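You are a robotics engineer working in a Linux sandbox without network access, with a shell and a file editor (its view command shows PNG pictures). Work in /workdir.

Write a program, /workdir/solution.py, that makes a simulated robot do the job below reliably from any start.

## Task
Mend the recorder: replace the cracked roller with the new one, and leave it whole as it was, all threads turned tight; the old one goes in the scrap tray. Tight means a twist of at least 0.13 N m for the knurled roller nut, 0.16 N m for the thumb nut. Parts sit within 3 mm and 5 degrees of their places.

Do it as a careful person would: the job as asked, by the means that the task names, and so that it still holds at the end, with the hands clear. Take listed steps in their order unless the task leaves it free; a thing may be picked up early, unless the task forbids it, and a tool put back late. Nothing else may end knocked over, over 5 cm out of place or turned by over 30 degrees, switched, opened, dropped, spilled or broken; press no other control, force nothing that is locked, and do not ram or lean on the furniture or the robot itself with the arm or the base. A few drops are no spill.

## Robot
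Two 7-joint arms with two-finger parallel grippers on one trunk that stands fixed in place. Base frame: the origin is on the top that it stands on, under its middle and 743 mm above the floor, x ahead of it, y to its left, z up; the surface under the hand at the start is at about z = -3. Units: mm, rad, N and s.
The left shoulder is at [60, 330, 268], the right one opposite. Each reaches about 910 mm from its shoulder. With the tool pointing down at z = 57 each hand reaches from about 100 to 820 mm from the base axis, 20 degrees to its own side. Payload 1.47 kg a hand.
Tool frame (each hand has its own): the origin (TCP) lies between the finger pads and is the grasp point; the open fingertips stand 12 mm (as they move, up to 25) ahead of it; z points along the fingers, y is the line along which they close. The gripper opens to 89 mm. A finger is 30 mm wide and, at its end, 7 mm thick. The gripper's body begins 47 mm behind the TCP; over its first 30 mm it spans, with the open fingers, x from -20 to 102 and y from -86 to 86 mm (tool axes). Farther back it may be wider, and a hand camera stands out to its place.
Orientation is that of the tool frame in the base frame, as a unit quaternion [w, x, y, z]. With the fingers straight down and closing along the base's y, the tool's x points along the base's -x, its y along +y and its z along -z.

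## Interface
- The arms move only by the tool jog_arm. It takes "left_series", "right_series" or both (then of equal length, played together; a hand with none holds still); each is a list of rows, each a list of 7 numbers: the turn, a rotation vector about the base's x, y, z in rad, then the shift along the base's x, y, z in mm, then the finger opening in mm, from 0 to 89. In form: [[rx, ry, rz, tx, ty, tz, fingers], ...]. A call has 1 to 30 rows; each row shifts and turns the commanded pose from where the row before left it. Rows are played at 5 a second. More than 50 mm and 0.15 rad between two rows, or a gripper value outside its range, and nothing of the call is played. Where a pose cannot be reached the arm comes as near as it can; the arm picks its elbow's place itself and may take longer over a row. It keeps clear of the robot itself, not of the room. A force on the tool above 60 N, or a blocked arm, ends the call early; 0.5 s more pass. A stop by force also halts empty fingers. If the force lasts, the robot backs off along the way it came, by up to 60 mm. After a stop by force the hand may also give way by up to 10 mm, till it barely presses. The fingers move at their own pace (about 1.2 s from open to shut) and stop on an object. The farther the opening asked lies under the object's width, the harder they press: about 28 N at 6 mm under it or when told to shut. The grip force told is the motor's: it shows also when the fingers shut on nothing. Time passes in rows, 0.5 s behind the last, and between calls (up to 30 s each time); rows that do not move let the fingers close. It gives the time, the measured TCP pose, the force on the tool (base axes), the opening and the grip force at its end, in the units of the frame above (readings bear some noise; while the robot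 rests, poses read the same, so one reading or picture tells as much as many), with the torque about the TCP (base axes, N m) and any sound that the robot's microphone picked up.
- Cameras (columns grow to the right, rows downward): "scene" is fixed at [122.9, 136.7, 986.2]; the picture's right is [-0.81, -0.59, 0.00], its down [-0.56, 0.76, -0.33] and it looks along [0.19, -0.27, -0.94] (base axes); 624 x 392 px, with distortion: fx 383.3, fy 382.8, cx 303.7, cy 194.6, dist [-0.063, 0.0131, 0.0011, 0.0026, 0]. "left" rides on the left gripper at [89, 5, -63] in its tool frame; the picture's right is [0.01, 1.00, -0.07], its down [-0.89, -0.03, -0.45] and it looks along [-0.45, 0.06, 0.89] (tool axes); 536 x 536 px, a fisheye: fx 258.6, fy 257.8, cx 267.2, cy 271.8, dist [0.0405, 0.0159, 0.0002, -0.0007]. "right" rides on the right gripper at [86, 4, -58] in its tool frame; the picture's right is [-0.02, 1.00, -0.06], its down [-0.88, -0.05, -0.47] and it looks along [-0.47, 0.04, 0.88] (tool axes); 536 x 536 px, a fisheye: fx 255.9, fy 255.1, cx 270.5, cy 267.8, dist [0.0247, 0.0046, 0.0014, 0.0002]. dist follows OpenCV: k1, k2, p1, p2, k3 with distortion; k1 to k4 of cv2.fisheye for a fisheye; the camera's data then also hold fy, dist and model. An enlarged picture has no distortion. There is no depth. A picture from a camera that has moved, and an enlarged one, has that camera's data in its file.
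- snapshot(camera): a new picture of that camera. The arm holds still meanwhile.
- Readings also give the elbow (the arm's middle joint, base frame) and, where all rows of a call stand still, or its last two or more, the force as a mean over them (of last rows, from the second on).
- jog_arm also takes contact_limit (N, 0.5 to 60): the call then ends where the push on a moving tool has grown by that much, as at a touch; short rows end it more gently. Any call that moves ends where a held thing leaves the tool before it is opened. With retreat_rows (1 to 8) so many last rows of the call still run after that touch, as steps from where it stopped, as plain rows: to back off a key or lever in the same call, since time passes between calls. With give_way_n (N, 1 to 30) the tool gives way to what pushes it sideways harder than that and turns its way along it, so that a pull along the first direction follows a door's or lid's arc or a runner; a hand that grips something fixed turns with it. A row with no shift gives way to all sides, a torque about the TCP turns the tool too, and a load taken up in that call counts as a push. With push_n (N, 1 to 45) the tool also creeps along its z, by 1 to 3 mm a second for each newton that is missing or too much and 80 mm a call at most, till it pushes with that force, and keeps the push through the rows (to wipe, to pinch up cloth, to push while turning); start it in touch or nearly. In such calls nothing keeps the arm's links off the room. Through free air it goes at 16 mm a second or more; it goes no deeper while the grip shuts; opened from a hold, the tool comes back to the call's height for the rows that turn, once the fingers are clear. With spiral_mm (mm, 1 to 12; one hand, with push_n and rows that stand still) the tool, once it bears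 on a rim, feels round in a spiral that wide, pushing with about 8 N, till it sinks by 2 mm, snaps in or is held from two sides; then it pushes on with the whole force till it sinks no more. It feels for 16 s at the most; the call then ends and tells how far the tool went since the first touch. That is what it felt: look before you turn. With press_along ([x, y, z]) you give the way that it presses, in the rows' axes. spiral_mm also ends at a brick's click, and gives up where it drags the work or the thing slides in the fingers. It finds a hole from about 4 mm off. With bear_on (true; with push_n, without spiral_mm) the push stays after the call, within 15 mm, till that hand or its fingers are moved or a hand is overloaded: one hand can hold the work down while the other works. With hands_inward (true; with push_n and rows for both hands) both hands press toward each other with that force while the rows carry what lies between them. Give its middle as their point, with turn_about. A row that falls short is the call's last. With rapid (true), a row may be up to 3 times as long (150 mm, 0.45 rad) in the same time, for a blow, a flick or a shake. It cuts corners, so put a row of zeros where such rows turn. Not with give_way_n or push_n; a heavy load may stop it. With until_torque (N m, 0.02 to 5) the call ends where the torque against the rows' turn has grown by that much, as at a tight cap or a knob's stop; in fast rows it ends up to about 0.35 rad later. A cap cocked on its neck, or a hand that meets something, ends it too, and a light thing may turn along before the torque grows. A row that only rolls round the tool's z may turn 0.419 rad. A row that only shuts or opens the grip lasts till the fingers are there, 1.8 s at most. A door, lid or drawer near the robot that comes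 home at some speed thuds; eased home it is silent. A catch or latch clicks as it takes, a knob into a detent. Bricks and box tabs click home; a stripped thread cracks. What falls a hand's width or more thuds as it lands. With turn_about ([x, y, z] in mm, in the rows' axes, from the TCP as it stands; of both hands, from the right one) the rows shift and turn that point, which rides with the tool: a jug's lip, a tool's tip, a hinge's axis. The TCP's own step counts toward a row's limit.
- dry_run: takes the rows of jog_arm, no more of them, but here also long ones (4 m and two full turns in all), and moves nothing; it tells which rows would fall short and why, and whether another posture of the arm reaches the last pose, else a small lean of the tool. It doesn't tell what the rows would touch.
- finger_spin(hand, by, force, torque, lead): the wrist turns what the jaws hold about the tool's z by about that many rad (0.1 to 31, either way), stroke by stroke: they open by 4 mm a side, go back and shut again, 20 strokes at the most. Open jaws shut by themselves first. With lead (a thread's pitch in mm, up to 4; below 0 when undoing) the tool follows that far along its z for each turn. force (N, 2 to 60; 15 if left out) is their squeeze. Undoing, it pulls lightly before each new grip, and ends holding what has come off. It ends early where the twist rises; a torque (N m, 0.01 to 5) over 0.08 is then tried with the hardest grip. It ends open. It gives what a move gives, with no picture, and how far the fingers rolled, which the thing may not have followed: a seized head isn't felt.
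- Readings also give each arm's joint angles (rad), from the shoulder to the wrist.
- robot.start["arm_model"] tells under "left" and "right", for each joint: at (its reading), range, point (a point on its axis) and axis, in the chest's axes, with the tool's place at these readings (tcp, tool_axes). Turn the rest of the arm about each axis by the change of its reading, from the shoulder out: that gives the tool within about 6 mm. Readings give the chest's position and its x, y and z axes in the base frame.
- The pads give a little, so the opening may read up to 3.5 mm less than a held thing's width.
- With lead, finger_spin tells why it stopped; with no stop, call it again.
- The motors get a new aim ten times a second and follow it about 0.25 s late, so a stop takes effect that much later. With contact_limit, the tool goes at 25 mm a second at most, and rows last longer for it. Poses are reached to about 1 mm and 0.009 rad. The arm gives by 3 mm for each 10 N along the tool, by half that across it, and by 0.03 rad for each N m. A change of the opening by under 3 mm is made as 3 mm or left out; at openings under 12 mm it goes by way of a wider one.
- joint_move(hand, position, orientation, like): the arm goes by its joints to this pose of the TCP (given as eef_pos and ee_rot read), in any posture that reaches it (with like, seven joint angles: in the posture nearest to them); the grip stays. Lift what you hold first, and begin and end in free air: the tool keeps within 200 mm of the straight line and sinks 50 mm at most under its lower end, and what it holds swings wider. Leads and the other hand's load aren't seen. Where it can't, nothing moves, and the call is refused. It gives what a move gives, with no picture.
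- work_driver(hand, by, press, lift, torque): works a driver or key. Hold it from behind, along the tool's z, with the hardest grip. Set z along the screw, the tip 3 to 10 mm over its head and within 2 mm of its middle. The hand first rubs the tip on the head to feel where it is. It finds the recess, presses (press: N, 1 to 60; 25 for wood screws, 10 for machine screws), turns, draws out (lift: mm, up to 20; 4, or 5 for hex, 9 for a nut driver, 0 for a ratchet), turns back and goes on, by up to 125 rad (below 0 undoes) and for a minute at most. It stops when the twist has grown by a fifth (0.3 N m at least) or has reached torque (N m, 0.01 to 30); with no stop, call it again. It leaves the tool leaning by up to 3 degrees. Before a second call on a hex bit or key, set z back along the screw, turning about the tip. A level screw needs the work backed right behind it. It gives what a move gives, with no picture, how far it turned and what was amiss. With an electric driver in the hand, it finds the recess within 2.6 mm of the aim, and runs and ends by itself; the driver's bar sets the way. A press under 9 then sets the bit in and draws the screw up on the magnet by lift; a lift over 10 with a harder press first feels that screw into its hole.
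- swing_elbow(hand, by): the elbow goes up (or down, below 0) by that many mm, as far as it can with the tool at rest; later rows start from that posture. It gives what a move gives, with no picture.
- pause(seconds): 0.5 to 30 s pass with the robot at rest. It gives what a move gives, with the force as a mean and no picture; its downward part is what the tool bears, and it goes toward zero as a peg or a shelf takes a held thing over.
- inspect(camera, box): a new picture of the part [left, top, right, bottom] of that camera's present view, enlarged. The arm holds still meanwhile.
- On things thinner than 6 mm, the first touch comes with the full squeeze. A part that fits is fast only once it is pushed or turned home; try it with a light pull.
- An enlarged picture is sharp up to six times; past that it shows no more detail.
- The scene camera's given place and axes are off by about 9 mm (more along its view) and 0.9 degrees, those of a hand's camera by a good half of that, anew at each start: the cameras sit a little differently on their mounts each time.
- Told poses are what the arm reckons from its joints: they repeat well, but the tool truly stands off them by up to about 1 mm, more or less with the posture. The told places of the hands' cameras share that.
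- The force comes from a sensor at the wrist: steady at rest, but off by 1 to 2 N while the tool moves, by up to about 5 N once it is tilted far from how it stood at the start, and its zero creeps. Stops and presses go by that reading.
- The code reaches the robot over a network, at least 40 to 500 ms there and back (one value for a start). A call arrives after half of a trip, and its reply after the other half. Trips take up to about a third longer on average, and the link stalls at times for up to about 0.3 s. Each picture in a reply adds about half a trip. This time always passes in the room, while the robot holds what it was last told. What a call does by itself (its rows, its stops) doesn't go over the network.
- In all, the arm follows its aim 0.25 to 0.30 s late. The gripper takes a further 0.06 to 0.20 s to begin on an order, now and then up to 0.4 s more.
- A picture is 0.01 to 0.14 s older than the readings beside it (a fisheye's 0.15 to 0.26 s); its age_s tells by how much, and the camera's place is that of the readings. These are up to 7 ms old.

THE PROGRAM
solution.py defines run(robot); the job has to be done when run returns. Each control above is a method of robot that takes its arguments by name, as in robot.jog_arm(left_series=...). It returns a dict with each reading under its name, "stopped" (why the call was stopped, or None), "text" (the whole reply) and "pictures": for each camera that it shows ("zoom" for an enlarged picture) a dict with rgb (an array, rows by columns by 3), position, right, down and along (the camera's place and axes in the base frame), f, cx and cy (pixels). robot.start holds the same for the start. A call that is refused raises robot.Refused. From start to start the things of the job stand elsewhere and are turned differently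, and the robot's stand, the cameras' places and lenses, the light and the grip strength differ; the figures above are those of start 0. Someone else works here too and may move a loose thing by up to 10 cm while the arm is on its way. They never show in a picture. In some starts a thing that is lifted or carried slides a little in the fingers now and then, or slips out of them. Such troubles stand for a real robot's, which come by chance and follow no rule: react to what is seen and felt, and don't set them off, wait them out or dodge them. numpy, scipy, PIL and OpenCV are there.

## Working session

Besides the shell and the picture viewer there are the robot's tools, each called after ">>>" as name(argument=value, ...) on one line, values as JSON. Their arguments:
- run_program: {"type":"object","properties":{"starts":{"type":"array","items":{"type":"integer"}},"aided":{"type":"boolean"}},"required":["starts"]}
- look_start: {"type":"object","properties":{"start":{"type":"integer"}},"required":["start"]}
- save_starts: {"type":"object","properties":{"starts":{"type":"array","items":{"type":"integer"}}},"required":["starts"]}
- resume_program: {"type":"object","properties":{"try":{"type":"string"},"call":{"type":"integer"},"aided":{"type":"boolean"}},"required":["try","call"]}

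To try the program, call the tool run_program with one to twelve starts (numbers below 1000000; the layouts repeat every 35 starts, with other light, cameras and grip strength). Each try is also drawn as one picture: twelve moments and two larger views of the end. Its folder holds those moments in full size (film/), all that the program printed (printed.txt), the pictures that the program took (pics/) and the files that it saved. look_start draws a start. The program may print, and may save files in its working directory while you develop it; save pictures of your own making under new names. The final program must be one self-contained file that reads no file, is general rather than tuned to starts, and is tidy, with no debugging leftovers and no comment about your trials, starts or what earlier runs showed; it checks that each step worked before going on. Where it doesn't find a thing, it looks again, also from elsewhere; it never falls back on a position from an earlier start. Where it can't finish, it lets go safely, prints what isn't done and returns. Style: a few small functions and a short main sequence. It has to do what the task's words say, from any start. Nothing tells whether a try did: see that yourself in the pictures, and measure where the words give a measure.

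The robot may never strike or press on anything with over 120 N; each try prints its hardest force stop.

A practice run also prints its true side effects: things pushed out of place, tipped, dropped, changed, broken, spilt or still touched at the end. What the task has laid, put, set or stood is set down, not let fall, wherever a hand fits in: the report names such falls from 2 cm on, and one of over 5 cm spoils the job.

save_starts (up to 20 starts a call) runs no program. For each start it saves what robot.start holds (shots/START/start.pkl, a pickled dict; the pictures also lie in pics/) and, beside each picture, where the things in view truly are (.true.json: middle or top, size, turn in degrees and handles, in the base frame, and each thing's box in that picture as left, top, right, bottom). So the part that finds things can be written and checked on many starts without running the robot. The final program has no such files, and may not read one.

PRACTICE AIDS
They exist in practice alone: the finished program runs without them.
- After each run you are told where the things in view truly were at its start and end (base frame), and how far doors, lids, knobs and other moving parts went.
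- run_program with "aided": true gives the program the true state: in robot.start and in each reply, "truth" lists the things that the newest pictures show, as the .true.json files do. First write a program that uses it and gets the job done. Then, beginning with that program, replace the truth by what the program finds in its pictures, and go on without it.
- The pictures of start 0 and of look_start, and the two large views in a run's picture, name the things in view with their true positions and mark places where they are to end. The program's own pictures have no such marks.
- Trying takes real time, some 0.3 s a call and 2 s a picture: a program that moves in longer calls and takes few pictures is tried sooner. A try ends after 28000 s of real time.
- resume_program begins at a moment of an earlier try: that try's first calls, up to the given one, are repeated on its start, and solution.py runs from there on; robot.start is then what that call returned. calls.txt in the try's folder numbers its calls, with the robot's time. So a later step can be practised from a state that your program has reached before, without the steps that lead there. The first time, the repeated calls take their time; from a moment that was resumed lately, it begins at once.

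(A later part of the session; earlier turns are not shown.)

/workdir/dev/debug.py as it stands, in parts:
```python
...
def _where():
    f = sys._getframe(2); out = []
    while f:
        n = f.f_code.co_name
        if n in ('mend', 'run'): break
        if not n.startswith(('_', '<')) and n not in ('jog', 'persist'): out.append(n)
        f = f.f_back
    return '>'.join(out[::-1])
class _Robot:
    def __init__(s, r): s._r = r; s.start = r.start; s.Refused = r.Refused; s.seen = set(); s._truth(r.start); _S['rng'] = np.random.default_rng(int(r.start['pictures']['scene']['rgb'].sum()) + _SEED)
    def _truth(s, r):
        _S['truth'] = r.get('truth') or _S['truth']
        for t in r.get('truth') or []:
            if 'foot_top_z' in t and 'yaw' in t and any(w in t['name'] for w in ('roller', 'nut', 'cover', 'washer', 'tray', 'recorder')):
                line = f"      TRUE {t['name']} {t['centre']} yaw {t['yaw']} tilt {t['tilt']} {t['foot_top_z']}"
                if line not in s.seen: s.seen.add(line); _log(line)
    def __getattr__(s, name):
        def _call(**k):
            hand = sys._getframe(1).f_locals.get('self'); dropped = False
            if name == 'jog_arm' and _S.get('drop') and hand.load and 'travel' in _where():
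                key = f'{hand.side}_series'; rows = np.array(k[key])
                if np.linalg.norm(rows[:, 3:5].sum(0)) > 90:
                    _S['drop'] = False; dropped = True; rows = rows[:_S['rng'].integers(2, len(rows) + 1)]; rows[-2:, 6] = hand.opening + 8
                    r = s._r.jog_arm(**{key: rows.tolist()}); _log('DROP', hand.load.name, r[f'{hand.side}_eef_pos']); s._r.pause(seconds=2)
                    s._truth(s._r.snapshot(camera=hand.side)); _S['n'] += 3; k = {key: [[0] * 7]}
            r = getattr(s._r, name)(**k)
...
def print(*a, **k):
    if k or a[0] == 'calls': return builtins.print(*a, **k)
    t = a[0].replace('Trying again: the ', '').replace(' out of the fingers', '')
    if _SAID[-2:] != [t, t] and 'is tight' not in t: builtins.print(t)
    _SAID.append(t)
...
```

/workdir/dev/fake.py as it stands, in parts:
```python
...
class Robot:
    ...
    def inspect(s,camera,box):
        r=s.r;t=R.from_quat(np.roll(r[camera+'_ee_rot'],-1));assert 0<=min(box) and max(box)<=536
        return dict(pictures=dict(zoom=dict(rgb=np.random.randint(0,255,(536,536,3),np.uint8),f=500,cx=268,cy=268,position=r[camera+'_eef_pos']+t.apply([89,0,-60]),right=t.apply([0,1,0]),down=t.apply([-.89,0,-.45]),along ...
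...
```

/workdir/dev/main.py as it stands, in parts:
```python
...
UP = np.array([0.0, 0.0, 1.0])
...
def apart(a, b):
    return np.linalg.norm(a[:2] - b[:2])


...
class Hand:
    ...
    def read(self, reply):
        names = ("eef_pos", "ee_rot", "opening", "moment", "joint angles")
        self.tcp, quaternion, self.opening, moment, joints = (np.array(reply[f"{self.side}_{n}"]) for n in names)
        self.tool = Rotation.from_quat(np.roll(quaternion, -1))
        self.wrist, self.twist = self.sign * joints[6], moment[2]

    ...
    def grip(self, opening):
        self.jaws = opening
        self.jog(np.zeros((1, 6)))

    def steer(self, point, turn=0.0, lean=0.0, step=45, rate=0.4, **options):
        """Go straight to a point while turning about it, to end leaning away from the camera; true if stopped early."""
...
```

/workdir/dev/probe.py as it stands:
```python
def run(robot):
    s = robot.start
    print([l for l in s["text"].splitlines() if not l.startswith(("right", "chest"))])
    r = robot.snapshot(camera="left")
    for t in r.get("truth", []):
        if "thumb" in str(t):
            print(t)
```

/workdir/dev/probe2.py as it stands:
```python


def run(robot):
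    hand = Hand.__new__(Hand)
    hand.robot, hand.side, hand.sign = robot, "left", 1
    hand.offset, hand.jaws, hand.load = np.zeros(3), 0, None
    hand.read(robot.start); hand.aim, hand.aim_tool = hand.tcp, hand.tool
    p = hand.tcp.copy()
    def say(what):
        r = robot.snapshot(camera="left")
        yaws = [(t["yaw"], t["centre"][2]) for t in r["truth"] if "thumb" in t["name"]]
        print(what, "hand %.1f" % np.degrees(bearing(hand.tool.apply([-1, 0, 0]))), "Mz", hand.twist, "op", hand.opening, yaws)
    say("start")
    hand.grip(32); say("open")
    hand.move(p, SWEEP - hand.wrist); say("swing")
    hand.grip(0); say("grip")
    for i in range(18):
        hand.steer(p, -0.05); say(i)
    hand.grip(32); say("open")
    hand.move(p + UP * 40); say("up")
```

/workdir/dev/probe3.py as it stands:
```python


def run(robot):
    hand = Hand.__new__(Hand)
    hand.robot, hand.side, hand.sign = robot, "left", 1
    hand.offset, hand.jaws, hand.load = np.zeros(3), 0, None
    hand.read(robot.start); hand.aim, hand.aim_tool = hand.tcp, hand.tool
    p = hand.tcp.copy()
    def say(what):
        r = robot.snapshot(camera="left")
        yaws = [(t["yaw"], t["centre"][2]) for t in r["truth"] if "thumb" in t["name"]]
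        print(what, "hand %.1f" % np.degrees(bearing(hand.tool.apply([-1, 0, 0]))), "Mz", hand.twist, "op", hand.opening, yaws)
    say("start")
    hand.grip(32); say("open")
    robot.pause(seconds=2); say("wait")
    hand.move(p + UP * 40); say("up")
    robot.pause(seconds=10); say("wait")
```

>>> resume_program(try="033_start232", call=750, aided=true)

```text
start 232: the program ran to its end; ended at 1607 s after 9 calls; force stops 0; side effects: none; picture: runs/039_start232/film.png
truly, at the start (base frame, mm): new roller middle [333.0, -247.0, 18.0], turned 141.0 degrees; head cover middle [273.0, 22.0, 110.0], turned -95.0 degrees; thumb nut middle [279.0, 94.0, 130.0], turned -95.0 degrees; thumb nut middle [267.0, -49.0, 130.0], turned -95.0 degrees; scrap tray top [404.0, -283.0, 14.0], turned 95.0 degrees; recorder middle [325.0, 18.0, 71.0], turned -95.0 degrees; leaflet middle [571.0, -255.0, 130.0], turned -95.0 degrees; scrap tray middle [404.0, -283.0, 21.0], turned 95.0 degrees; recorder work board middle [329.0, 18.0, 3.0], turned -95.0 degrees
truly, at the end (base frame, mm): head cover middle [272.0, 22.0, 110.0], turned -95.0 degrees; thumb nut middle [279.0, 93.0, 130.0], turned 116.0 degrees; thumb nut middle [267.0, -50.0, 130.0], turned -145.0 degrees; cracked roller middle [405.0, -283.0, 22.0], turned -5.0 degrees; scrap tray top [404.0, -283.0, 14.0], turned 95.0 degrees; recorder middle [324.0, 17.0, 71.0], turned -95.0 degrees; recorder work board middle [329.0, 17.0, 3.0], turned -95.0 degrees; scrap tray middle [404.0, -283.0, 21.0], turned 95.0 degrees; leaflet middle [571.0, -255.0, 130.0], turned -95.0 degrees; music stand desk middle [717.0, -649.0, 259.0], turned to 0.0 degrees (shut 0.0, open 55.0)
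truly, parts that move: music stand desk turns from 0 (shut) to 55 (open) degrees: 0 at the start, 0 to 0 on the way, 0 at the end
start hand -160.4 Mz 0.29 op 22.4 [(116.0, 130.0), (-145.0, 130.0)]
open hand -160.7 Mz 0.01 op 31.6 [(116.0, 130.0), (-145.0, 130.0)]
wait hand -160.7 Mz 0.01 op 31.6 [(116.0, 130.0), (-145.0, 130.0)]
up hand -161.4 Mz 0.01 op 31.6 [(116.0, 130.0), (-145.0, 130.0)]
wait hand -161.4 Mz 0.01 op 31.6 [(116.0, 130.0), (-145.0, 130.0)]
```

```bash
cd /workdir && cp dev/probe.py solution.py; python3 - <<'EOF'
from PIL import Image
import glob
fs = sorted(glob.glob('runs/033_start232/pics/*.png'))
print(fs[-14:])
sel = [fs[-10], fs[-6], fs[-2], fs[-1]]
ims = [Image.open(f).convert('RGB') for f in sel]
W = Image.new('RGB', (sum(i.width for i in ims[:2]) + 50, 1100))
W.paste(ims[0], (0, 0)); W.paste(ims[3], (560, 0)); W.paste(ims[1], (0, 550)); W.paste(ims[2], (560, 550))
W.save('dev/m.png'); print(sel, [i.size for i in ims])
EOF
```

```text
['runs/033_start232/pics/685_zoom.png', 'runs/033_start232/pics/686_zoom.png', 'runs/033_start232/pics/690_zoom.png', 'runs/033_start232/pics/691_zoom.png', 'runs/033_start232/pics/733_zoom.png', 'runs/033_start232/pics/737_zoom.png', 'runs/033_start232/pics/739_zoom.png', 'runs/033_start232/pics/741_zoom.png', 'runs/033_start232/pics/744_zoom.png', 'runs/033_start232/pics/757_zoom.png', 'runs/033_start232/pics/758_zoom.png', 'runs/033_start232/pics/764_zoom.png', 'runs/033_start232/pics/765_zoom.png', 'runs/033_start232/pics/820_zoom.png']
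['runs/033_start232/pics/733_zoom.png', 'runs/033_start232/pics/744_zoom.png', 'runs/033_start232/pics/765_zoom.png', 'runs/033_start232/pics/820_zoom.png'] [(536, 536), (536, 536), (536, 536), (536, 536)]
```

>>> resume_program(try="033_start232", call=733)

```text
start 232: the program ran to its end; ended at 1565 s after 1 calls; force stops 0; side effects: reeler cover is still touched; reeler thumb1 is still touched; picture: runs/040_start232/film.png
truly, at the start (base frame, mm): new roller middle [333.0, -247.0, 18.0], turned 141.0 degrees; head cover middle [273.0, 22.0, 110.0], turned -95.0 degrees; thumb nut middle [279.0, 94.0, 130.0], turned -95.0 degrees; thumb nut middle [267.0, -49.0, 130.0], turned -95.0 degrees; scrap tray top [404.0, -283.0, 14.0], turned 95.0 degrees; recorder middle [325.0, 18.0, 71.0], turned -95.0 degrees; leaflet middle [571.0, -255.0, 130.0], turned -95.0 degrees; scrap tray middle [404.0, -283.0, 21.0], turned 95.0 degrees; recorder work board middle [329.0, 18.0, 3.0], turned -95.0 degrees
truly, at the end (base frame, mm): head cover middle [272.0, 22.0, 110.0], turned -95.0 degrees; thumb nut middle [279.0, 93.0, 130.0], turned 116.0 degrees; thumb nut middle [266.0, -50.0, 130.0], turned -99.0 degrees; cracked roller middle [405.0, -283.0, 22.0], turned -5.0 degrees; scrap tray top [404.0, -283.0, 14.0], turned 95.0 degrees; recorder middle [324.0, 17.0, 71.0], turned -95.0 degrees; recorder work board middle [329.0, 17.0, 3.0], turned -95.0 degrees; scrap tray middle [404.0, -283.0, 21.0], turned 95.0 degrees; leaflet middle [571.0, -255.0, 130.0], turned -95.0 degrees; music stand desk middle [717.0, -649.0, 259.0], turned to 0.0 degrees (shut 0.0, open 55.0)
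truly, parts that move: music stand desk turns from 0 (shut) to 55 (open) degrees: 0 at the start, 0 to 0 on the way, 0 at the end
['t: 1564.5', 'left_eef_pos: [266.2, -50.7, 148.4]', 'left_ee_rot: [-0.001, 0.832, 0.555, 0.0]', 'left_wrist_force: [-3.1, 4.2, 11.2]', 'left_mean force: [-2.4, 4.2, 10.39]', 'left_moment: [0.15, 0.06, 0.05]', 'left_opening: 22.4', 'left_grip_force: 27.5', 'left_joint angles: [0.506, -0.017, 0.565, 2.302, 0.014, 0.855, 2.241]', 'left_elbow: [79.8, 286.0, 562.2]', "left joints allow a turn about the tool's z of: [5.236, -0.698]"]
```

View /workdir/dev/m.png

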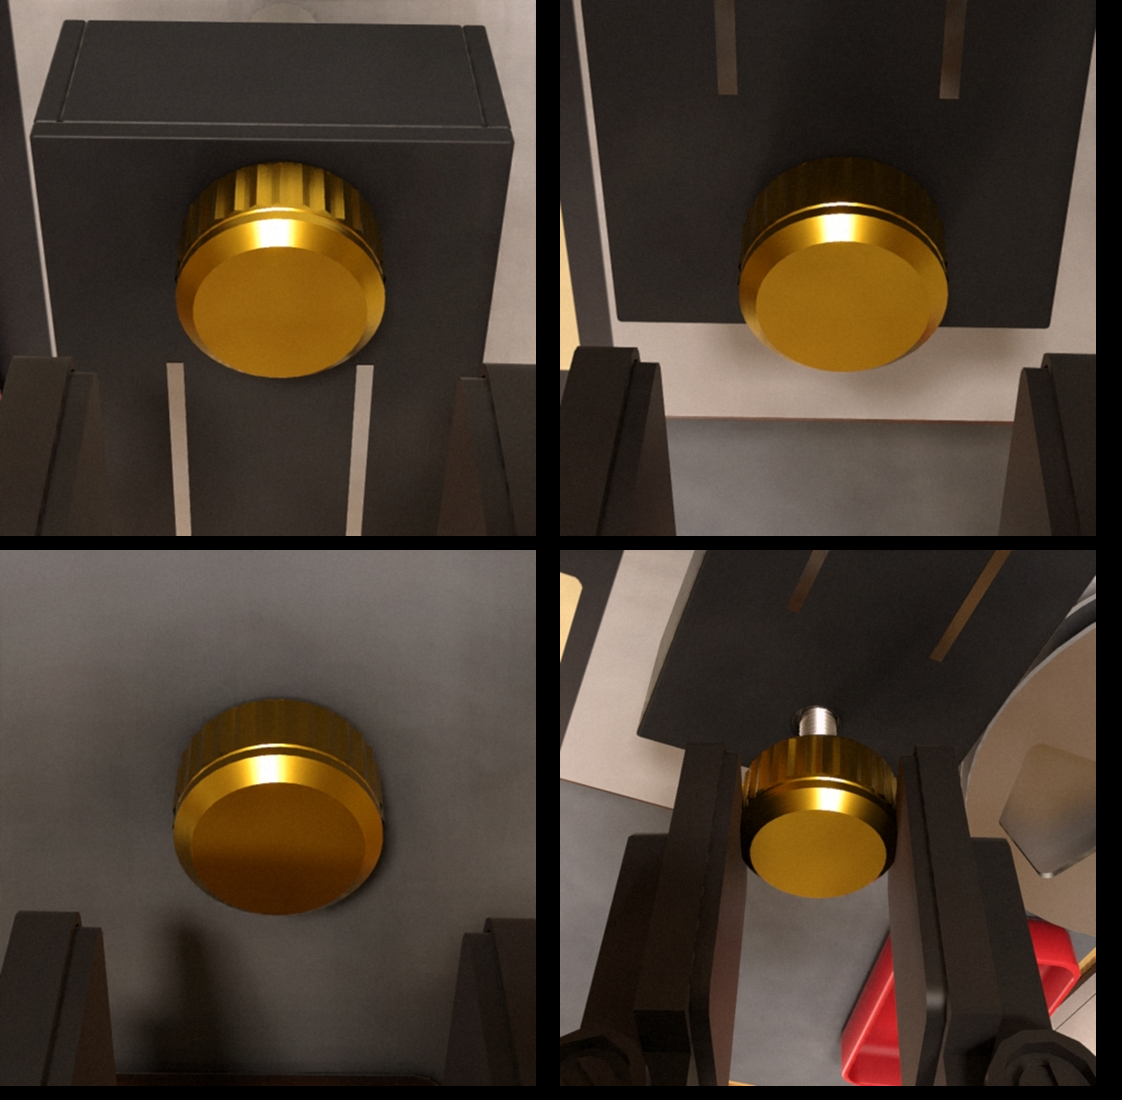

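```bash
cd /workdir && cp dev/main.py solution.py; cat > dev/jumps.py <<'EOF'
import glob, re, sys, numpy as np, collections
dz = []; n = 0; texts = collections.Counter()
for f in sorted(glob.glob('runs/*/log.txt')):
    prev = None; lines = open(f).read().splitlines()
    for i, l in enumerate(lines):
        m = re.match(r'(\d+) (\S+) l (\S+) \[(.*?)\]', l)
        if not m: continue
        try: p = np.array([float(x) for x in m.group(4).split(',')])
        except ValueError: continue
        if m.group(3).endswith('stroke>steer') and prev is not None:
            n += 1; d = p - prev
            texts[re.sub(r'\d+', 'N', ' '.join(l.split('Mz')[1].split()[1:]))[:100]] += 1
            dz.append((abs(d[2]), np.hypot(*d[:2]), f, l[:230]))
        prev = p
print(n); 
for t in texts.most_common(): print(t)
for x in sorted(dz, reverse=True)[:12]: print('%.1f %.1f' % x[:2], x[2][5:-8], x[3])
print()
for x in sorted(dz, key=lambda x: -x[1])[:6]: print('%.1f %.1f' % x[:2], x[2][5:-8], x[3])
EOF
python3 dev/jumps.py
```

```text
6492
('', 6247)
('stopped in row N (left hand): the torque grew by the amount asked; the commanded pose is now the mea', 245)
3.0 1.1 030_start157 614 1054.7 l put_on>start_thread>stroke>steer [325.1, 54.9, 142.0] tl [-2 -4] j7 -2.281 op 21.1 F [-4.0, -1.1, 1.9] Mz 0.04
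2.6 1.0 021_start18 78 108.8 l stroke>stroke>steer [285.9, 1.6, 166.0] tl [ 4 -5] j7 -0.503 op 24.8 F [-1.4, -0.2, 3.9] Mz -0.01
2.4 1.2 030_start155 577 912.0 l put_on>start_thread>stroke>steer [313.2, -28.9, 154.0] tl [ 2 -1] j7 -2.902 op 22.0 F [2.3, 0.1, -0.4] Mz -0.01
2.4 0.6 021_start18 41 57.7 l stroke>stroke>steer [285.8, 2.0, 166.0] tl [ 0 -3] j7 -0.586 op 24.4 F [0.0, -0.2, 5.4] Mz 0.0
2.4 0.3 030_start152 89 154.4 l take_off>pick_up>seize>unscrew>stroke>steer [301.6, 36.9, 151.6] tl [ 1 -6] j7 2.768 op 20.9 F [0.3, 0.0, -0.4] Mz -0.01
2.2 0.4 018_start8 593 1263.8 l put_on>take_off>pick_up>unscrew>stroke>steer [302.9, 50.3, 169.9] tl [-1 -2] j7 2.429 op 24.9 F [-1.5, 0.2, 1.1] Mz 0.0
2.2 0.8 025_start11 773 1302.2 l put_on>screw_down>stroke>steer [225.4, 0.3, 160.2] tl [ 1 -2] j7 -2.604 op 23.7 F [-2.6, 2.9, 7.1] Mz -0.03 stopped in row 28 (left hand): the torque grew by the amount asked; the commanded pose is now the measured on
2.2 0.6 031_start205 239 427.4 l take_off>pick_up>seize>unscrew>stroke>steer [297.3, 109.8, 137.6] tl [-1  3] j7 2.313 op 18.4 F [0.0, -0.1, -0.6] Mz 0.01
2.2 0.2 020_start21 192 347.3 l take_off>pick_up>unscrew>stroke>steer [251.4, -0.9, 142.1] tl [2 3] j7 2.309 op 20.0 F [0.5, 0.3, 0.5] Mz -0.01
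2.1 0.7 024_start0 93 159.8 l take_off>pick_up>seize>unscrew>stroke>steer [308.1, -38.1, 159.9] tl [1 2] j7 2.279 op 22.8 F [-0.3, 0.1, -0.4] Mz 0.0
2.1 0.3 019_start11 89 149.0 l take_off>pick_up>unscrew>stroke>steer [225.3, 0.2, 163.0] tl [ 2 -4] j7 2.313 op 23.7 F [-0.2, 0.3, 0.1] Mz 0.0
2.0 0.7 025_start13 87 144.7 l take_off>pick_up>seize>unscrew>stroke>steer [291.4, -5.5, 152.4] tl [0 4] j7 2.297 op 22.5 F [0.4, 0.2, -0.1] Mz -0.02

0.0 4.5 018_start2 367 575.6 l put_on>screw_down>stroke>steer [300.2, 65.8, 134.5] tl [ 0 -2] j7 -2.281 op 17.9 F [-1.7, -2.8, 6.4] Mz 0.01
0.8 2.7 031_start202 116 200.7 l take_off>pick_up>seize>unscrew>stroke>steer [277.5, 173.3, 151.6] tl [1 4] j7 2.217 op 22.0 F [1.4, 7.4, 0.0] Mz 0.0
0.9 2.6 031_start202 112 191.2 l take_off>pick_up>seize>unscrew>stroke>steer [277.5, 173.3, 150.1] tl [0 6] j7 2.218 op 22.0 F [1.6, 7.8, 0.4] Mz -0.01
0.6 2.5 031_start202 108 181.9 l take_off>pick_up>seize>unscrew>stroke>steer [277.9, 173.3, 150.3] tl [0 6] j7 2.224 op 22.0 F [-0.4, 8.8, 5.9] Mz -0.01
1.0 2.4 031_start202 125 220.5 l take_off>pick_up>seize>unscrew>stroke>steer [277.6, 172.9, 153.0] tl [1 4] j7 2.218 op 21.6 F [-0.5, 6.5, 0.7] Mz -0.01
0.8 2.4 031_start202 104 172.8 l take_off>pick_up>seize>unscrew>stroke>steer [277.9, 173.3, 148.7] tl [0 6] j7 2.217 op 22.0 F [3.3, 7.8, 0.0] Mz 0.0
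```

```bash
cd /workdir && python3 - <<'EOF'
import glob, re, numpy as np, collections
D = collections.defaultdict(list)
for f in sorted(glob.glob('runs/03[01]*/log.txt')):
    prev = None
    for l in open(f):
        m = re.match(r'(\d+) (\S+) [lr] (\S+) \[(.*?)\]', l)
        if not m: prev = None; continue
        t = float(m.group(2))
        if prev is not None and 'screw_down' in m.group(3): D[m.group(3) + (' STOP' if 'stopped' in l else '')].append(t - prev)
        prev = t
for k, v in D.items(): print(k, len(v), np.percentile(v, [0, 10, 50, 90, 99, 100]).round(1))
EOF
grep -n "screw_down" runs/030_start160/log.txt | tail -62 | cut -c1-200 | sed 's/put_on>screw_down>//' | head -44
```

```text
put_on>screw_down>regrip>release>grip 447 [0.9 1.1 1.4 2.1 2.4 2.5]
put_on>screw_down>regrip>move>steer 447 [1.2 3.2 3.5 3.8 3.9 4. ]
put_on>screw_down>regrip>grasp>grip 447 [1.1 1.2 1.4 1.7 1.9 2.4]
put_on>screw_down>stroke>steer 356 [ 3.1  4.   5.4  8.8 10.7 11.8]
put_on>screw_down>stroke>steer STOP 91 [1.1 1.4 3.9 6.4 8.3 8.7]
put_on>screw_down>tighten>tighten>regrip>release>grip 91 [1.  1.  1.2 1.5 1.6 1.6]
put_on>screw_down>tighten>tighten>regrip>move>steer 91 [1.  1.3 2.2 3.2 3.7 3.7]
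put_on>screw_down>tighten>tighten>regrip>grasp>grip 91 [1.2 1.2 1.5 1.7 1.7 1.7]
put_on>screw_down>tighten>tighten>stroke>steer 947 [0.7 0.8 0.9 1.1 1.5 1.8]
688:547 940.5 l tighten>tighten>regrip>grasp>grip [271.5, 201.7, 142.9] tl [2 2] j7 2.772 op 21.6 F [0.2, -0.3, 0.5] Mz 0.04
689:548 941.3 l tighten>tighten>stroke>steer [271.8, 201.7, 142.9] tl [2 2] j7 2.733 op 22.0 F [0.3, -0.5, 0.4] Mz 0.22
690:549 942.2 l tighten>tighten>stroke>steer [272.0, 201.7, 142.8] tl [2 2] j7 2.69 op 22.0 F [0.2, -0.9, 0.4] Mz 0.2
691:550 943.0 l tighten>tighten>stroke>steer [272.0, 201.6, 142.8] tl [2 2] j7 2.648 op 22.0 F [0.1, -0.7, 0.5] Mz 0.16
692:551 943.9 l tighten>tighten>stroke>steer [272.1, 201.6, 142.7] tl [2 2] j7 2.602 op 22.0 F [0.0, -0.7, 0.6] Mz 0.13
693:552 944.9 l tighten>tighten>stroke>steer [272.1, 201.6, 142.7] tl [2 2] j7 2.552 op 22.0 F [0.0, -1.1, 0.6] Mz 0.16
694:553 945.7 l tighten>tighten>stroke>steer [272.2, 201.5, 142.7] tl [2 2] j7 2.51 op 21.6 F [-0.1, -0.9, 0.7] Mz 0.12
695:554 946.6 l tighten>tighten>stroke>steer [272.2, 201.5, 142.7] tl [2 1] j7 2.466 op 21.6 F [-0.1, -0.7, 0.5] Mz 0.08
696:555 947.5 l tighten>tighten>stroke>steer [272.2, 201.5, 142.7] tl [2 1] j7 2.426 op 21.6 F [-0.2, -1.0, 0.5] Mz 0.17
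697:556 948.3 l tighten>tighten>stroke>steer [272.3, 201.4, 142.7] tl [2 1] j7 2.382 op 21.6 F [-0.1, -1.0, 0.4] Mz 0.22
698:557 949.2 l tighten>tighten>stroke>steer [272.4, 201.3, 142.7] tl [ 4 -1] j7 2.339 op 21.6 F [-0.1, -0.9, 0.7] Mz 0.27
756:600 1001.3 l regrip>release>grip [301.7, 67.0, 147.5] tl [6 0] j7 -2.292 op 30.8 F [-0.1, -0.7, 0.5] Mz 0.04
757:601 1004.6 l regrip>move>steer [301.7, 68.4, 147.5] tl [ 3 -4] j7 2.391 op 30.8 F [-0.2, -0.7, 0.3] Mz 0.03
758:602 1005.8 l regrip>grasp>grip [301.9, 68.5, 147.5] tl [ 3 -4] j7 2.389 op 21.6 F [0.4, -0.5, 0.4] Mz 0.04
759:603 1010.9 l stroke>steer [301.5, 67.8, 146.6] tl [ 0 -4] j7 -2.393 op 21.6 F [-0.9, -4.0, 0.5] Mz 0.04
760:604 1012.2 l regrip>release>grip [302.1, 68.8, 147.5] tl [ 0 -4] j7 -2.398 op 30.8 F [-0.3, -0.7, 0.3] Mz 0.03
761:605 1015.6 l regrip>move>steer [301.8, 67.9, 147.5] tl [ 3 -4] j7 2.4 op 30.8 F [-0.2, -0.7, 0.3] Mz 0.03
762:606 1017.1 l regrip>grasp>grip [301.9, 67.9, 147.6] tl [ 1 -3] j7 2.398 op 21.6 F [0.6, -0.4, 0.5] Mz 0.04
763:607 1021.5 l stroke>steer [302.0, 68.1, 146.2] tl [ 2 -4] j7 -2.391 op 21.6 F [-0.2, -1.5, 1.0] Mz 0.04
764:608 1022.5 l regrip>release>grip [301.9, 68.4, 145.9] tl [ 2 -4] j7 -2.393 op 30.8 F [0.0, -0.7, 0.3] Mz 0.03
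765:609 1026.0 l regrip>move>steer [301.6, 68.8, 146.4] tl [ 3 -4] j7 2.405 op 30.8 F [-0.2, -0.7, 0.6] Mz 0.03
766:610 1027.3 l regrip>grasp>grip [301.6, 68.8, 146.7] tl [ 0 -4] j7 2.402 op 21.6 F [-0.4, -1.2, 0.7] Mz 0.03
767:611 1032.3 l stroke>steer [301.4, 68.0, 145.2] tl [ 4 -2] j7 -2.398 op 21.6 F [-0.4, -2.4, 3.5] Mz 0.05
768:612 1033.6 l regrip>release>grip [301.7, 68.8, 144.8] tl [ 6 -2] j7 -2.393 op 30.8 F [-0.2, -0.6, 0.2] Mz 0.04
769:613 1037.0 l regrip>move>steer [302.0, 68.3, 144.8] tl [-1 -2] j7 2.391 op 30.8 F [-0.1, -0.6, 0.3] Mz 0.04
770:614 1038.3 l regrip>grasp>grip [301.9, 68.3, 144.8] tl [-1 -2] j7 2.391 op 22.0 F [-1.6, -2.0, 0.5] Mz 0.05
771:615 1044.7 l stroke>steer [301.8, 68.1, 143.5] tl [ 2 -2] j7 -2.388 op 22.0 F [0.9, -2.3, 0.3] Mz 0.02
772:616 1046.0 l regrip>release>grip [301.8, 68.2, 144.9] tl [ 2 -2] j7 -2.386 op 30.8 F [-0.1, -0.6, 0.2] Mz 0.03
773:617 1049.5 l regrip>move>steer [302.0, 68.7, 145.1] tl [ 5 -3] j7 2.398 op 30.8 F [0.0, -0.8, 0.4] Mz 0.04
774:618 1050.7 l regrip>grasp>grip [301.9, 68.5, 145.1] tl [ 3 -4] j7 2.393 op 22.0 F [-0.7, -1.2, 0.9] Mz 0.03
775:619 1059.6 l stroke>steer [301.7, 68.1, 144.1] tl [ 2 -4] j7 -2.389 op 22.0 F [1.5, -2.1, -2.1] Mz 0.02
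776:620 1061.4 l regrip>release>grip [301.6, 68.3, 145.0] tl [ 2 -4] j7 -2.389 op 30.8 F [-0.3, -0.7, 0.4] Mz 0.04
777:621 1065.0 l regrip>move>steer [301.6, 68.3, 144.7] tl [ 0 -4] j7 2.402 op 30.8 F [0.0, -0.6, 0.3] Mz 0.04
778:622 1066.5 l regrip>grasp>grip [301.9, 68.3, 144.8] tl [ 1 -3] j7 2.403 op 22.0 F [1.8, 0.0, 0.3] Mz 0.05
779:623 1072.2 l stroke>steer [302.0, 68.2, 143.9] tl [0 0] j7 -1.335 op 22.0 F [0.6, -1.4, 0.4] Mz -0.01 stopped in row 22 (left hand): the torque grew by the amount asked; the comm
780:624 1073.4 l tighten>tighten>regrip>release>grip [302.0, 68.2, 143.8] tl [0 0] j7 -1.335 op 31.2 F [0.1, -0.8, 0.3] Mz 0.04
781:625 1076.3 l tighten>tighten>regrip>move>steer [301.8, 67.9, 142.4] tl [ 2 -1] j7 2.482 op 31.2 F [-0.2, -0.7, 0.2] Mz 0.04
782:626 1077.5 l tighten>tighten>regrip>grasp>grip [302.0, 68.0, 142.5] tl [ 2 -1] j7 2.482 op 22.0 F [0.8, 0.0, 0.4] Mz 0.02
783:627 1079.2 l tighten>tighten>stroke>steer [302.0, 68.1, 142.5] tl [ 2 -1] j7 2.44 op 22.0 F [0.4, -1.3, 0.1] Mz 0.06
784:628 1080.1 l tighten>tighten>stroke>steer [302.0, 68.1, 142.5] tl [ 2 -1] j7 2.402 op 22.0 F [-0.4, -0.6, -0.2] Mz 0.2
785:629 1080.9 l tighten>tighten>stroke>steer [301.9, 68.2, 142.6] tl [ 2 -1] j7 2.356 op 22.0 F [-0.2, -0.8, 0.1] Mz 0.17
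786:630 1081.8 l tighten>tighten>stroke>steer [301.8, 68.3, 142.7] tl [ 2 -1] j7 2.313 op 22.0 F [0.2, -1.0, -0.2] Mz 0.17
787:631 1082.6 l tighten>tighten>stroke>steer [301.8, 68.4, 142.8] tl [ 2 -1] j7 2.272 op 21.6 F [0.4, -0.5, 0.4] Mz 0.16
788:632 1083.5 l tighten>tighten>stroke>steer [301.9, 68.2, 142.8] tl [0 0] j7 2.229 op 21.6 F [-0.5, -0.8, -0.5] Mz 0.09
```

```bash
cd /workdir && python3 - <<'EOF'
s = open('dev/probe2.py').read()
a = s.index('    def say(what)')
s = s[:a] + '''    out = []
    def say(what=None):
        r = robot.snapshot(camera="left")
        yaw = [t["yaw"] for t in r["truth"] if "thumb" in t["name"] and t["centre"][1] < 0]
        out.append("%.2f@%s" % (hand.twist, int(yaw[0]) if yaw else "?"))
        if what: print(what, "z", hand.tcp[2], " ".join(out)); out.clear()
    say("start")
    for i in range(17):
        hand.steer(p, -0.05); say()
    say("pressed")
    p = p + UP * 4.4
    hand.grip(32); hand.steer(p, 1.0); hand.grip(0)
    for i in range(17):
        hand.steer(p, -0.05); say()
    say("free")
    for i in range(20):
        hand.steer(p, 0.1); say()
    say("back")
    for i in range(40):
        hand.steer(p, -0.05); say()
        if hand.twist > 0.23: break
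    say("again")
    hand.grip(32); hand.steer(p + UP * 40); say("up")
'''
open('dev/probe3.py', 'w').write(s)
EOF
cat dev/main.py dev/probe3.py > solution.py
```

```text
(no output)
```

>>> resume_program(try="033_start232", call=733, aided=true)

```text
start 232: the program ran to its end; ended at 1735 s after 169 calls; force stops 0; side effects: none; picture: runs/041_start232/film.png
truly, at the start (base frame, mm): new roller middle [333.0, -247.0, 18.0], turned 141.0 degrees; head cover middle [273.0, 22.0, 110.0], turned -95.0 degrees; thumb nut middle [279.0, 94.0, 130.0], turned -95.0 degrees; thumb nut middle [267.0, -49.0, 130.0], turned -95.0 degrees; scrap tray top [404.0, -283.0, 14.0], turned 95.0 degrees; recorder middle [325.0, 18.0, 71.0], turned -95.0 degrees; leaflet middle [571.0, -255.0, 130.0], turned -95.0 degrees; scrap tray middle [404.0, -283.0, 21.0], turned 95.0 degrees; recorder work board middle [329.0, 18.0, 3.0], turned -95.0 degrees
truly, at the end (base frame, mm): head cover middle [272.0, 22.0, 110.0], turned -95.0 degrees; thumb nut middle [279.0, 93.0, 130.0], turned 116.0 degrees; thumb nut middle [267.0, -50.0, 130.0], turned -130.0 degrees; cracked roller middle [406.0, -283.0, 22.0], turned -5.0 degrees; scrap tray top [405.0, -283.0, 14.0], turned 95.0 degrees; recorder middle [325.0, 17.0, 71.0], turned -95.0 degrees; recorder work board middle [329.0, 17.0, 3.0], turned -95.0 degrees; scrap tray middle [405.0, -283.0, 21.0], turned 95.0 degrees; leaflet middle [571.0, -255.0, 130.0], turned -95.0 degrees; music stand desk middle [717.0, -649.0, 259.0], turned to 0.0 degrees (shut 0.0, open 55.0)
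truly, parts that move: music stand desk turns from 0 (shut) to 55 (open) degrees: 0 at the start, 0 to 0 on the way, 0 at the end
start z 148.4 0.05@-99
pressed z 148.2 0.12@-101 0.16@-104 0.18@-107 0.14@-110 0.08@-112 0.22@-115 0.22@-118 0.24@-121 0.17@-124 0.24@-126 0.22@-129 0.25@-132 0.20@-135 0.15@-137 0.22@-140 0.27@-143 0.23@-146 0.23@-146
free z 148.4 0.27@-148 0.25@-151 0.27@-154 0.31@-156 0.35@-159 0.41@-160 0.37@-163 0.30@-165 0.35@-168 0.37@-170 0.36@-172 0.38@-172 0.30@-172 0.33@-172 0.33@-172 0.30@-172 0.25@-172 0.25@-172
back z 148.8 -0.30@-171 -0.29@-165 -0.27@-160 -0.20@-154 -0.23@-148 -0.19@-142 -0.17@-136 -0.06@-131 -0.15@-125 -0.09@-120 -0.13@-114 -0.12@-109 -0.04@-103 -0.07@-98 0.06@-92 -0.05@-86 -0.03@-80 -0.04@-74 0.05@-69 0.03@-63 0.03@-63
again z 148.7 -0.02@-65 0.04@-68 0.04@-71 0.05@-74 0.00@-77 -0.03@-80 0.08@-83 0.09@-85 -0.02@-88 0.01@-91 0.13@-94 0.11@-96 0.12@-99 0.13@-102 0.15@-104 0.17@-107 0.08@-110 0.14@-112 0.14@-115 0.18@-117 0.11@-120 0.14@-123 0.19@-125 0.23@-128 0.24@-130 0.24@-130
up z 188.7 0.00@-130
```

```bash
cd /workdir && grep -h LOOSEN runs/*/log.txt | cut -c1-200 | head -24; python3 - <<'EOF'
s = open('dev/probe3.py').read()
a = s.index('    say("start")')
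s = s[:a] + '''    say("start")
    hand.grip(32); hand.steer(p, 0.1); hand.grip(0)
    for i in range(24):
        hand.steer(p, 0.05); say()
    say("back")
    hand.grip(32); hand.steer(p, 0.0); hand.grip(0)
    for i in range(44):
        hand.steer(p, -0.05); say()
    say("again")
    hand.grip(32); hand.steer(p + UP * 40); say("up")
'''
open('dev/probe4.py', 'w').write(s)
EOF
cat dev/main.py dev/probe4.py > solution.py
```

```text
LOOSEN roller nut 0.19 [0.11, 0.1, 0.12, 0.1, 0.1, 0.08, 0.09, 0.07, 0.06, 0.05, 0.05, 0.04, 0.03, 0.02, 0.01, 0.02, 0.01, 0.02, 0.02, 0.02]
LOOSEN left thumb nut 0.31 [0.28, 0.15, 0.18, 0.13, 0.1, 0.07, 0.05, 0.03, 0.01, 0.03, 0.02, 0.02, 0.02, 0.01, 0.01, 0.02, 0.02, 0.01, 0.01, 0.02]
LOOSEN right thumb nut 0.24000000000000002 [0.24, 0.22, 0.12, 0.2, 0.16, 0.13, 0.07, 0.05, 0.12, 0.13, 0.2, 0.2, 0.1, 0.1, 0.07, 0.05, 0.03, 0.01, 0.01, 0.01]
LOOSEN roller nut 0.2 [0.09, 0.11, 0.13, 0.12, 0.12, 0.11, 0.14, 0.08, 0.09, 0.09, 0.06, 0.05, 0.05, 0.04, 0.02, 0.01, 0.0, 0.02, 0.01, 0.01]
LOOSEN left thumb nut 0.26 [0.2, 0.18, 0.12, 0.14, 0.13, 0.11, 0.05, 0.08, 0.21, 0.23, 0.06, 0.07, 0.04, 0.01, -0.04, 0.02, 0.03, 0.0, 0.02, 0.01]
LOOSEN right thumb nut 0.24000000000000002 [0.09, 0.06, 0.11, 0.19, 0.09, 0.04, 0.08, 0.06, 0.04, 0.0, 0.03, 0.01, 0.01, 0.01, 0.01, 0.03, 0.02, 0.0, 0.01, 0.01]
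LOOSEN roller nut 0.02 [0.01, 0.02, 0.01, 0.01, 0.01, 0.02, 0.02, 0.02, 0.01, 0.01, 0.01, 0.01, 0.02, 0.02, 0.01, 0.01, 0.01, 0.01, 0.01, 0.01]
LOOSEN left thumb nut 0.02 [0.0, 0.0, 0.0, 0.0, -0.01, 0.0, 0.0, 0.0, 0.01, 0.01, -0.01, 0.0, 0.0, 0.02, 0.0, 0.01, 0.01, 0.01, 0.0, 0.0]
LOOSEN right thumb nut 0.02 [0.02, 0.03, 0.03, 0.01, 0.03, 0.02, 0.02, 0.02, 0.03, 0.02, 0.02, 0.02, 0.02, 0.01, 0.02, 0.02, 0.02, 0.02, 0.01, 0.02]
LOOSEN roller nut 0.28 [0.15, 0.15, 0.14, 0.13, 0.13, 0.11, 0.09, 0.08, 0.07, 0.06, 0.05, 0.03, 0.02, 0.01, 0.02, 0.02, 0.02, 0.02, 0.02, 0.02]
LOOSEN left thumb nut 0.27 [0.18, 0.01, 0.08, 0.05, 0.03, -0.02, 0.01, 0.01, 0.01, 0.01, 0.01, 0.01, 0.01, 0.0, 0.01, 0.01, 0.02, 0.01, 0.01, 0.02]
LOOSEN right thumb nut 0.25 [0.22, 0.03, 0.06, 0.05, 0.05, 0.05, 0.03, -0.01, 0.01, 0.02, 0.03, 0.01, 0.01, 0.02, 0.03, 0.02, 0.01, 0.03, 0.03, 0.02]
LOOSEN roller nut 0.21000000000000002 [0.17, 0.11, 0.15, 0.15, 0.18, 0.16, 0.12, 0.09, 0.08, 0.1, 0.06, 0.06, 0.04, 0.02, 0.0, 0.01, 0.01, 0.0, 0.02, 0.01]
LOOSEN left thumb nut 0.27999999999999997 [0.2, 0.18, 0.21, 0.2, 0.16, 0.19, 0.24, 0.27, 0.3, 0.17, 0.16, 0.08, 0.07, 0.0, 0.06, 0.05, 0.0, -0.01, -0.01, 0.02]
LOOSEN right thumb nut 0.27999999999999997 [0.19, 0.15, 0.01, 0.0, 0.03, 0.03, 0.03, 0.01, -0.03, -0.01, 0.0, -0.01, 0.0, 0.0, 0.0, -0.01, -0.02, -0.01, -0.02, 0.01]
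LOOSEN roller nut 0.019999999999999997 [0.0, 0.02, 0.02, 0.02, 0.02, 0.03, 0.02, 0.03, 0.02, 0.01, 0.01, 0.01, 0.03, 0.02, 0.02, 0.01, 0.02, 0.02, 0.02, 0.02]
LOOSEN left thumb nut 0.03 [0.01, 0.01, 0.01, 0.02, 0.02, 0.0, 0.02, 0.02, 0.01, 0.02, 0.01, 0.01, 0.02, 0.01, 0.0, 0.02, 0.02, 0.01, 0.02, 0.03]
LOOSEN right thumb nut 0.01 [0.02, 0.0, 0.0, 0.0, 0.0, 0.0, 0.0, 0.0, 0.0, -0.01, 0.0, 0.01, 0.01, 0.01, 0.01, 0.01, 0.01, 0.02, 0.01, 0.01]
LOOSEN roller nut 0.19 [0.14, 0.15, 0.15, 0.11, 0.12, 0.11, 0.1, 0.07, 0.07, 0.05, 0.03, 0.02, 0.01, 0.01, 0.01, 0.01, 0.0, 0.01, 0.01, 0.0]
LOOSEN left thumb nut 0.26 [0.12, 0.14, 0.11, 0.06, -0.01, -0.01, 0.03, 0.02, -0.02, 0.02, 0.0, -0.02, 0.01, 0.01, 0.01, 0.01, -0.01, -0.02, -0.01, 0.0]
LOOSEN right thumb nut 0.25 [0.02, 0.14, 0.09, 0.07, 0.05, -0.03, 0.0, 0.02, 0.02, 0.02, 0.0, 0.02, 0.02, 0.01, 0.01, 0.01, 0.01, 0.03, 0.03, 0.01]
LOOSEN roller nut 0.2 [0.14, 0.14, 0.13, 0.12, 0.11, 0.1, 0.08, 0.07, 0.06, 0.04, 0.03, 0.03, 0.01, 0.0, 0.02, 0.02, 0.03, 0.01, 0.02, 0.02]
LOOSEN left thumb nut 0.24 [0.22, 0.12, 0.15, 0.13, 0.18, 0.1, 0.12, 0.17, 0.18, 0.06, 0.12, 0.09, 0.02, 0.05, -0.02, 0.01, -0.02, 0.01, 0.02, 0.02]
LOOSEN right thumb nut 0.25 [0.21, 0.13, 0.15, 0.09, 0.08, 0.04, -0.01, 0.03, 0.03, 0.02, 0.02, 0.02, 0.03, 0.02, 0.01, 0.02, 0.01, 0.02, 0.01, 0.02]
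```

>>> resume_program(try="033_start232", call=730, aided=true)

```text
start 232: the program ran to its end; ended at 1709 s after 148 calls; force stops 0; side effects: none; picture: runs/042_start232/film.png
truly, at the start (base frame, mm): new roller middle [333.0, -247.0, 18.0], turned 141.0 degrees; head cover middle [273.0, 22.0, 110.0], turned -95.0 degrees; thumb nut middle [279.0, 94.0, 130.0], turned -95.0 degrees; thumb nut middle [267.0, -49.0, 130.0], turned -95.0 degrees; scrap tray top [404.0, -283.0, 14.0], turned 95.0 degrees; recorder middle [325.0, 18.0, 71.0], turned -95.0 degrees; leaflet middle [571.0, -255.0, 130.0], turned -95.0 degrees; scrap tray middle [404.0, -283.0, 21.0], turned 95.0 degrees; recorder work board middle [329.0, 18.0, 3.0], turned -95.0 degrees
truly, at the end (base frame, mm): head cover middle [272.0, 22.0, 110.0], turned -95.0 degrees; thumb nut middle [279.0, 93.0, 130.0], turned 116.0 degrees; thumb nut middle [266.0, -50.0, 130.0], turned -104.0 degrees; cracked roller middle [405.0, -283.0, 22.0], turned -5.0 degrees; scrap tray top [404.0, -283.0, 14.0], turned 95.0 degrees; recorder middle [324.0, 17.0, 71.0], turned -95.0 degrees; recorder work board middle [329.0, 17.0, 3.0], turned -95.0 degrees; scrap tray middle [404.0, -283.0, 21.0], turned 95.0 degrees; leaflet middle [571.0, -255.0, 130.0], turned -95.0 degrees; music stand desk middle [717.0, -649.0, 259.0], turned to 0.0 degrees (shut 0.0, open 55.0)
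truly, parts that move: music stand desk turns from 0 (shut) to 55 (open) degrees: 0 at the start, 0 to 0 on the way, 0 at the end
start z 150.7 -0.23@-99
back z 150.8 -0.18@-96 -0.05@-93 -0.11@-90 -0.03@-87 0.00@-85 -0.02@-82 -0.01@-79 0.01@-76 0.00@-73 -0.01@-70 0.00@-67 -0.01@-64 0.00@-62 -0.01@-59 -0.01@-56 0.01@-53 0.00@-50 -0.02@-47 0.00@-44 -0.01@-41 -0.01@-38 -0.01@-35 0.00@-33 -0.01@-30 -0.01@-30
again z 150.4 0.03@-33 0.02@-36 0.03@-39 0.02@-41 0.02@-44 0.04@-47 0.03@-50 0.03@-52 0.03@-55 0.01@-58 0.03@-61 0.02@-64 0.02@-67 0.03@-70 0.02@-73 0.04@-75 0.03@-78 0.05@-81 0.02@-84 0.06@-87 0.12@-89 0.09@-92 0.24@-95 0.28@-96 0.28@-98 0.36@-99 0.38@-100 0.37@-102 0.38@-102 0.32@-102 0.40@-103 0.34@-103 0.36@-103 0.29@-103 0.29@-103 0.25@-103 0.19@-103 0.33@-103 0.41@-103 0.42@-103 0.36@-104 0.39@-104 0.36@-104 0.35@-104 0.35@-104
up z 190.9 0.01@-104
```

```bash
cd /workdir && for r in 030_start160 030_start153 030_start157 031_start202; do echo $r; awk '/=====/{f=1} f&&/unscrew>regrip>grasp>grip/{print $1, $3, $4,$5,$6,$7; f=0}' runs/$r/log.txt; done; python3 - <<'EOF'
s = open('dev/probe3.py').read()
a = s.index('    out = []')
s = s[:a] + '''    out = []
    def say(what=None):
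        r = robot.inspect(camera="left", box=[168, 168, 368, 368])
        yaw = [t["yaw"] for t in r.get("truth", []) if "nut" in t["name"] and apart(np.array(t["centre"]), p) < 9]
        out.append("%.2f@%s" % (hand.twist, int(yaw[0]) if yaw else "h%d" % np.degrees(hand.yaw)))
        if what: print(what, "z", hand.tcp[2], " ".join(out).replace("0.", ".")); out.clear()
    say("start")
    for i in range(24):
        hand.steer(p, 0.05); say()
    say("back")
    for i in range(40):
        hand.steer(p, -0.05); say()
    say("again")
    hand.grip(32); hand.steer(p + UP * 40); say("up")
'''
open('dev/probe4.py', 'w').write(s)
EOF
cat dev/main.py dev/probe4.py > solution.py
```

```text
030_start160
56 l take_off>pick_up>seize>unscrew>regrip>grasp>grip [301.9, 68.3, 142.8]
101 l take_off>pick_up>seize>unscrew>regrip>grasp>grip [272.3, 202.8, 143.3]
170 l take_off>pick_up>seize>unscrew>regrip>grasp>grip [293.5, 107.2, 121.9]
030_start153
59 l take_off>pick_up>seize>unscrew>regrip>grasp>grip [291.4, -5.7, 145.7]
105 l take_off>pick_up>seize>unscrew>regrip>grasp>grip [277.4, 134.6, 145.8]
176 l take_off>pick_up>seize>unscrew>regrip>grasp>grip [287.0, 35.2, 123.9]
030_start157
60 l take_off>pick_up>seize>unscrew>regrip>grasp>grip [323.7, 55.7, 136.5]
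101 l take_off>pick_up>seize>unscrew>regrip>grasp>grip [310.1, 189.3, 136.6]
168 l take_off>pick_up>seize>unscrew>regrip>grasp>grip [320.2, 94.6, 116.2]
031_start202
57 l take_off>pick_up>seize>unscrew>regrip>grasp>grip [270.2, 33.1, 148.1]
103 l take_off>pick_up>seize>unscrew>regrip>grasp>grip [277.4, 171.0, 147.9]
168 l take_off>pick_up>seize>unscrew>regrip>grasp>grip [272.3, 72.7, 126.9]
```

>>> resume_program(try="030_start160", call=56, aided=true)

```text
start 160: the program ran to its end; ended at 153 s after 134 calls; force stops 0; side effects: none; picture: runs/043_start160/film.png
truly, at the start (base frame, mm): new roller middle [436.0, -88.0, 14.0], turned 91.0 degrees; head cover middle [287.0, 135.0, 103.0], turned -77.0 degrees; thumb nut middle [272.0, 202.0, 122.0], turned -77.0 degrees; thumb nut middle [302.0, 68.0, 122.0], turned -77.0 degrees; scrap tray top [515.0, -133.0, 10.0], turned 89.0 degrees; recorder middle [336.0, 146.0, 65.0], turned -77.0 degrees; recorder work board middle [341.0, 147.0, 0.0], turned -77.0 degrees; scrap tray middle [515.0, -133.0, 18.0], turned 89.0 degrees; leaflet middle [654.0, -38.0, 127.0], turned -77.0 degrees
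truly, at the end (base frame, mm): new roller middle [436.0, -88.0, 14.0], turned 91.0 degrees; head cover middle [287.0, 135.0, 103.0], turned -77.0 degrees; thumb nut middle [272.0, 202.0, 122.0], turned -77.0 degrees; thumb nut middle [302.0, 68.0, 122.0], turned -80.0 degrees; scrap tray top [515.0, -133.0, 10.0], turned 89.0 degrees; recorder middle [336.0, 146.0, 65.0], turned -77.0 degrees; recorder work board middle [341.0, 147.0, 0.0], turned -77.0 degrees; scrap tray middle [515.0, -133.0, 18.0], turned 89.0 degrees; leaflet middle [654.0, -38.0, 127.0], turned -77.0 degrees
start z 143.0 -.11@-77
back z 143.0 -.15@-75 -.06@-72 -.06@-68 .01@-66 -.03@-63 .00@-60 -.01@-57 -.01@-54 .00@-51 -.01@-48 .00@-45 -.01@-42 .01@-40 -.01@-37 .01@-34 .02@-31 .00@-28 -.01@-25 .00@-22 .01@-19 -.01@-16 .02@-13 -.02@-11 -.01@-8 -.01@-8
again z 143.7 .01@-10 .01@-13 -.01@-16 .00@-19 .00@-22 .01@-24 .01@-27 -.01@-30 .01@-33 -.01@-36 .01@-38 -.01@-41 .00@-44 .01@-47 .01@-50 .00@-52 .01@-55 .01@-58 .00@-61 .04@-64 .04@-66 .03@-68 .05@-68 .06@-71 .12@-73 .14@-75 .17@-76 .18@-78 .24@-79 .19@-79 .19@-80 .11@-80 .11@-80 .07@-80 .10@-80 .13@-80 .08@-80 .13@-80 .15@-80 .24@-80 .24@-80
up z 183.4 .00@-80
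```

>>> resume_program(try="030_start153", call=59, aided=true)

```text
start 153: the program ran to its end; ended at 198 s after 134 calls; force stops 0; side effects: none; picture: runs/044_start153/film.png
truly, at the start (base frame, mm): new roller middle [398.0, -175.0, 14.0], turned -68.0 degrees; head cover middle [285.0, 64.0, 105.0], turned -85.0 degrees; thumb nut middle [278.0, 135.0, 125.0], turned -85.0 degrees; thumb nut middle [292.0, -6.0, 125.0], turned -85.0 degrees; scrap tray top [471.0, -224.0, 9.0], turned 80.0 degrees; scrap tray middle [471.0, -224.0, 16.0], turned 80.0 degrees; leaflet middle [628.0, -154.0, 127.0], turned -85.0 degrees; recorder middle [336.0, 69.0, 66.0], turned -85.0 degrees; recorder work board middle [341.0, 70.0, 0.0], turned -85.0 degrees
truly, at the end (base frame, mm): new roller middle [398.0, -175.0, 14.0], turned -68.0 degrees; head cover middle [285.0, 65.0, 105.0], turned -85.0 degrees; thumb nut middle [278.0, 135.0, 125.0], turned -85.0 degrees; thumb nut middle [292.0, -6.0, 125.0], turned -97.0 degrees; scrap tray top [471.0, -224.0, 9.0], turned 80.0 degrees; recorder middle [336.0, 69.0, 66.0], turned -85.0 degrees; recorder work board middle [341.0, 70.0, 0.0], turned -85.0 degrees; scrap tray middle [471.0, -224.0, 16.0], turned 80.0 degrees; leaflet middle [628.0, -154.0, 127.0], turned -85.0 degrees
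truly, parts that move: snare drum second tension screw turns from 0 (shut) to 360 (open) degrees: -0 at the start, -0 to -0 on the way, -0 at the end
start z 145.4 .13@-84
back z 145.5 -.03@-81 .03@-79 -.04@-76 -.02@-72 -.01@-70 -.01@-67 .01@-64 .01@-61 .01@-58 -.01@-55 .01@-52 .00@-49 -.02@-46 -.01@-43 .00@-40 -.02@-38 .00@-35 -.01@-32 .00@-29 -.01@-26 -.01@-23 -.01@-20 -.01@-17 -.01@-14 -.01@-14
again z 145.2 .01@-17 .01@-19 -.02@-22 .00@-24 .01@-27 -.01@-30 .01@-32 .01@-35 .01@-38 .00@-40 -.02@-43 -.01@-46 .00@-49 -.01@-52 -.02@-54 .01@-57 .00@-60 .00@-63 -.01@-66 .00@-68 .02@-72 -.04@-74 -.05@-77 .07@-80 .09@-82 .04@-85 .16@-87 .25@-90 .25@-91 .33@-93 .38@-94 .40@-95 .39@-96 .33@-96 .27@-96 .29@-96 .28@-96 .23@-97 .27@-97 .25@-97 .25@-97
up z 185.5 .00@-97
```

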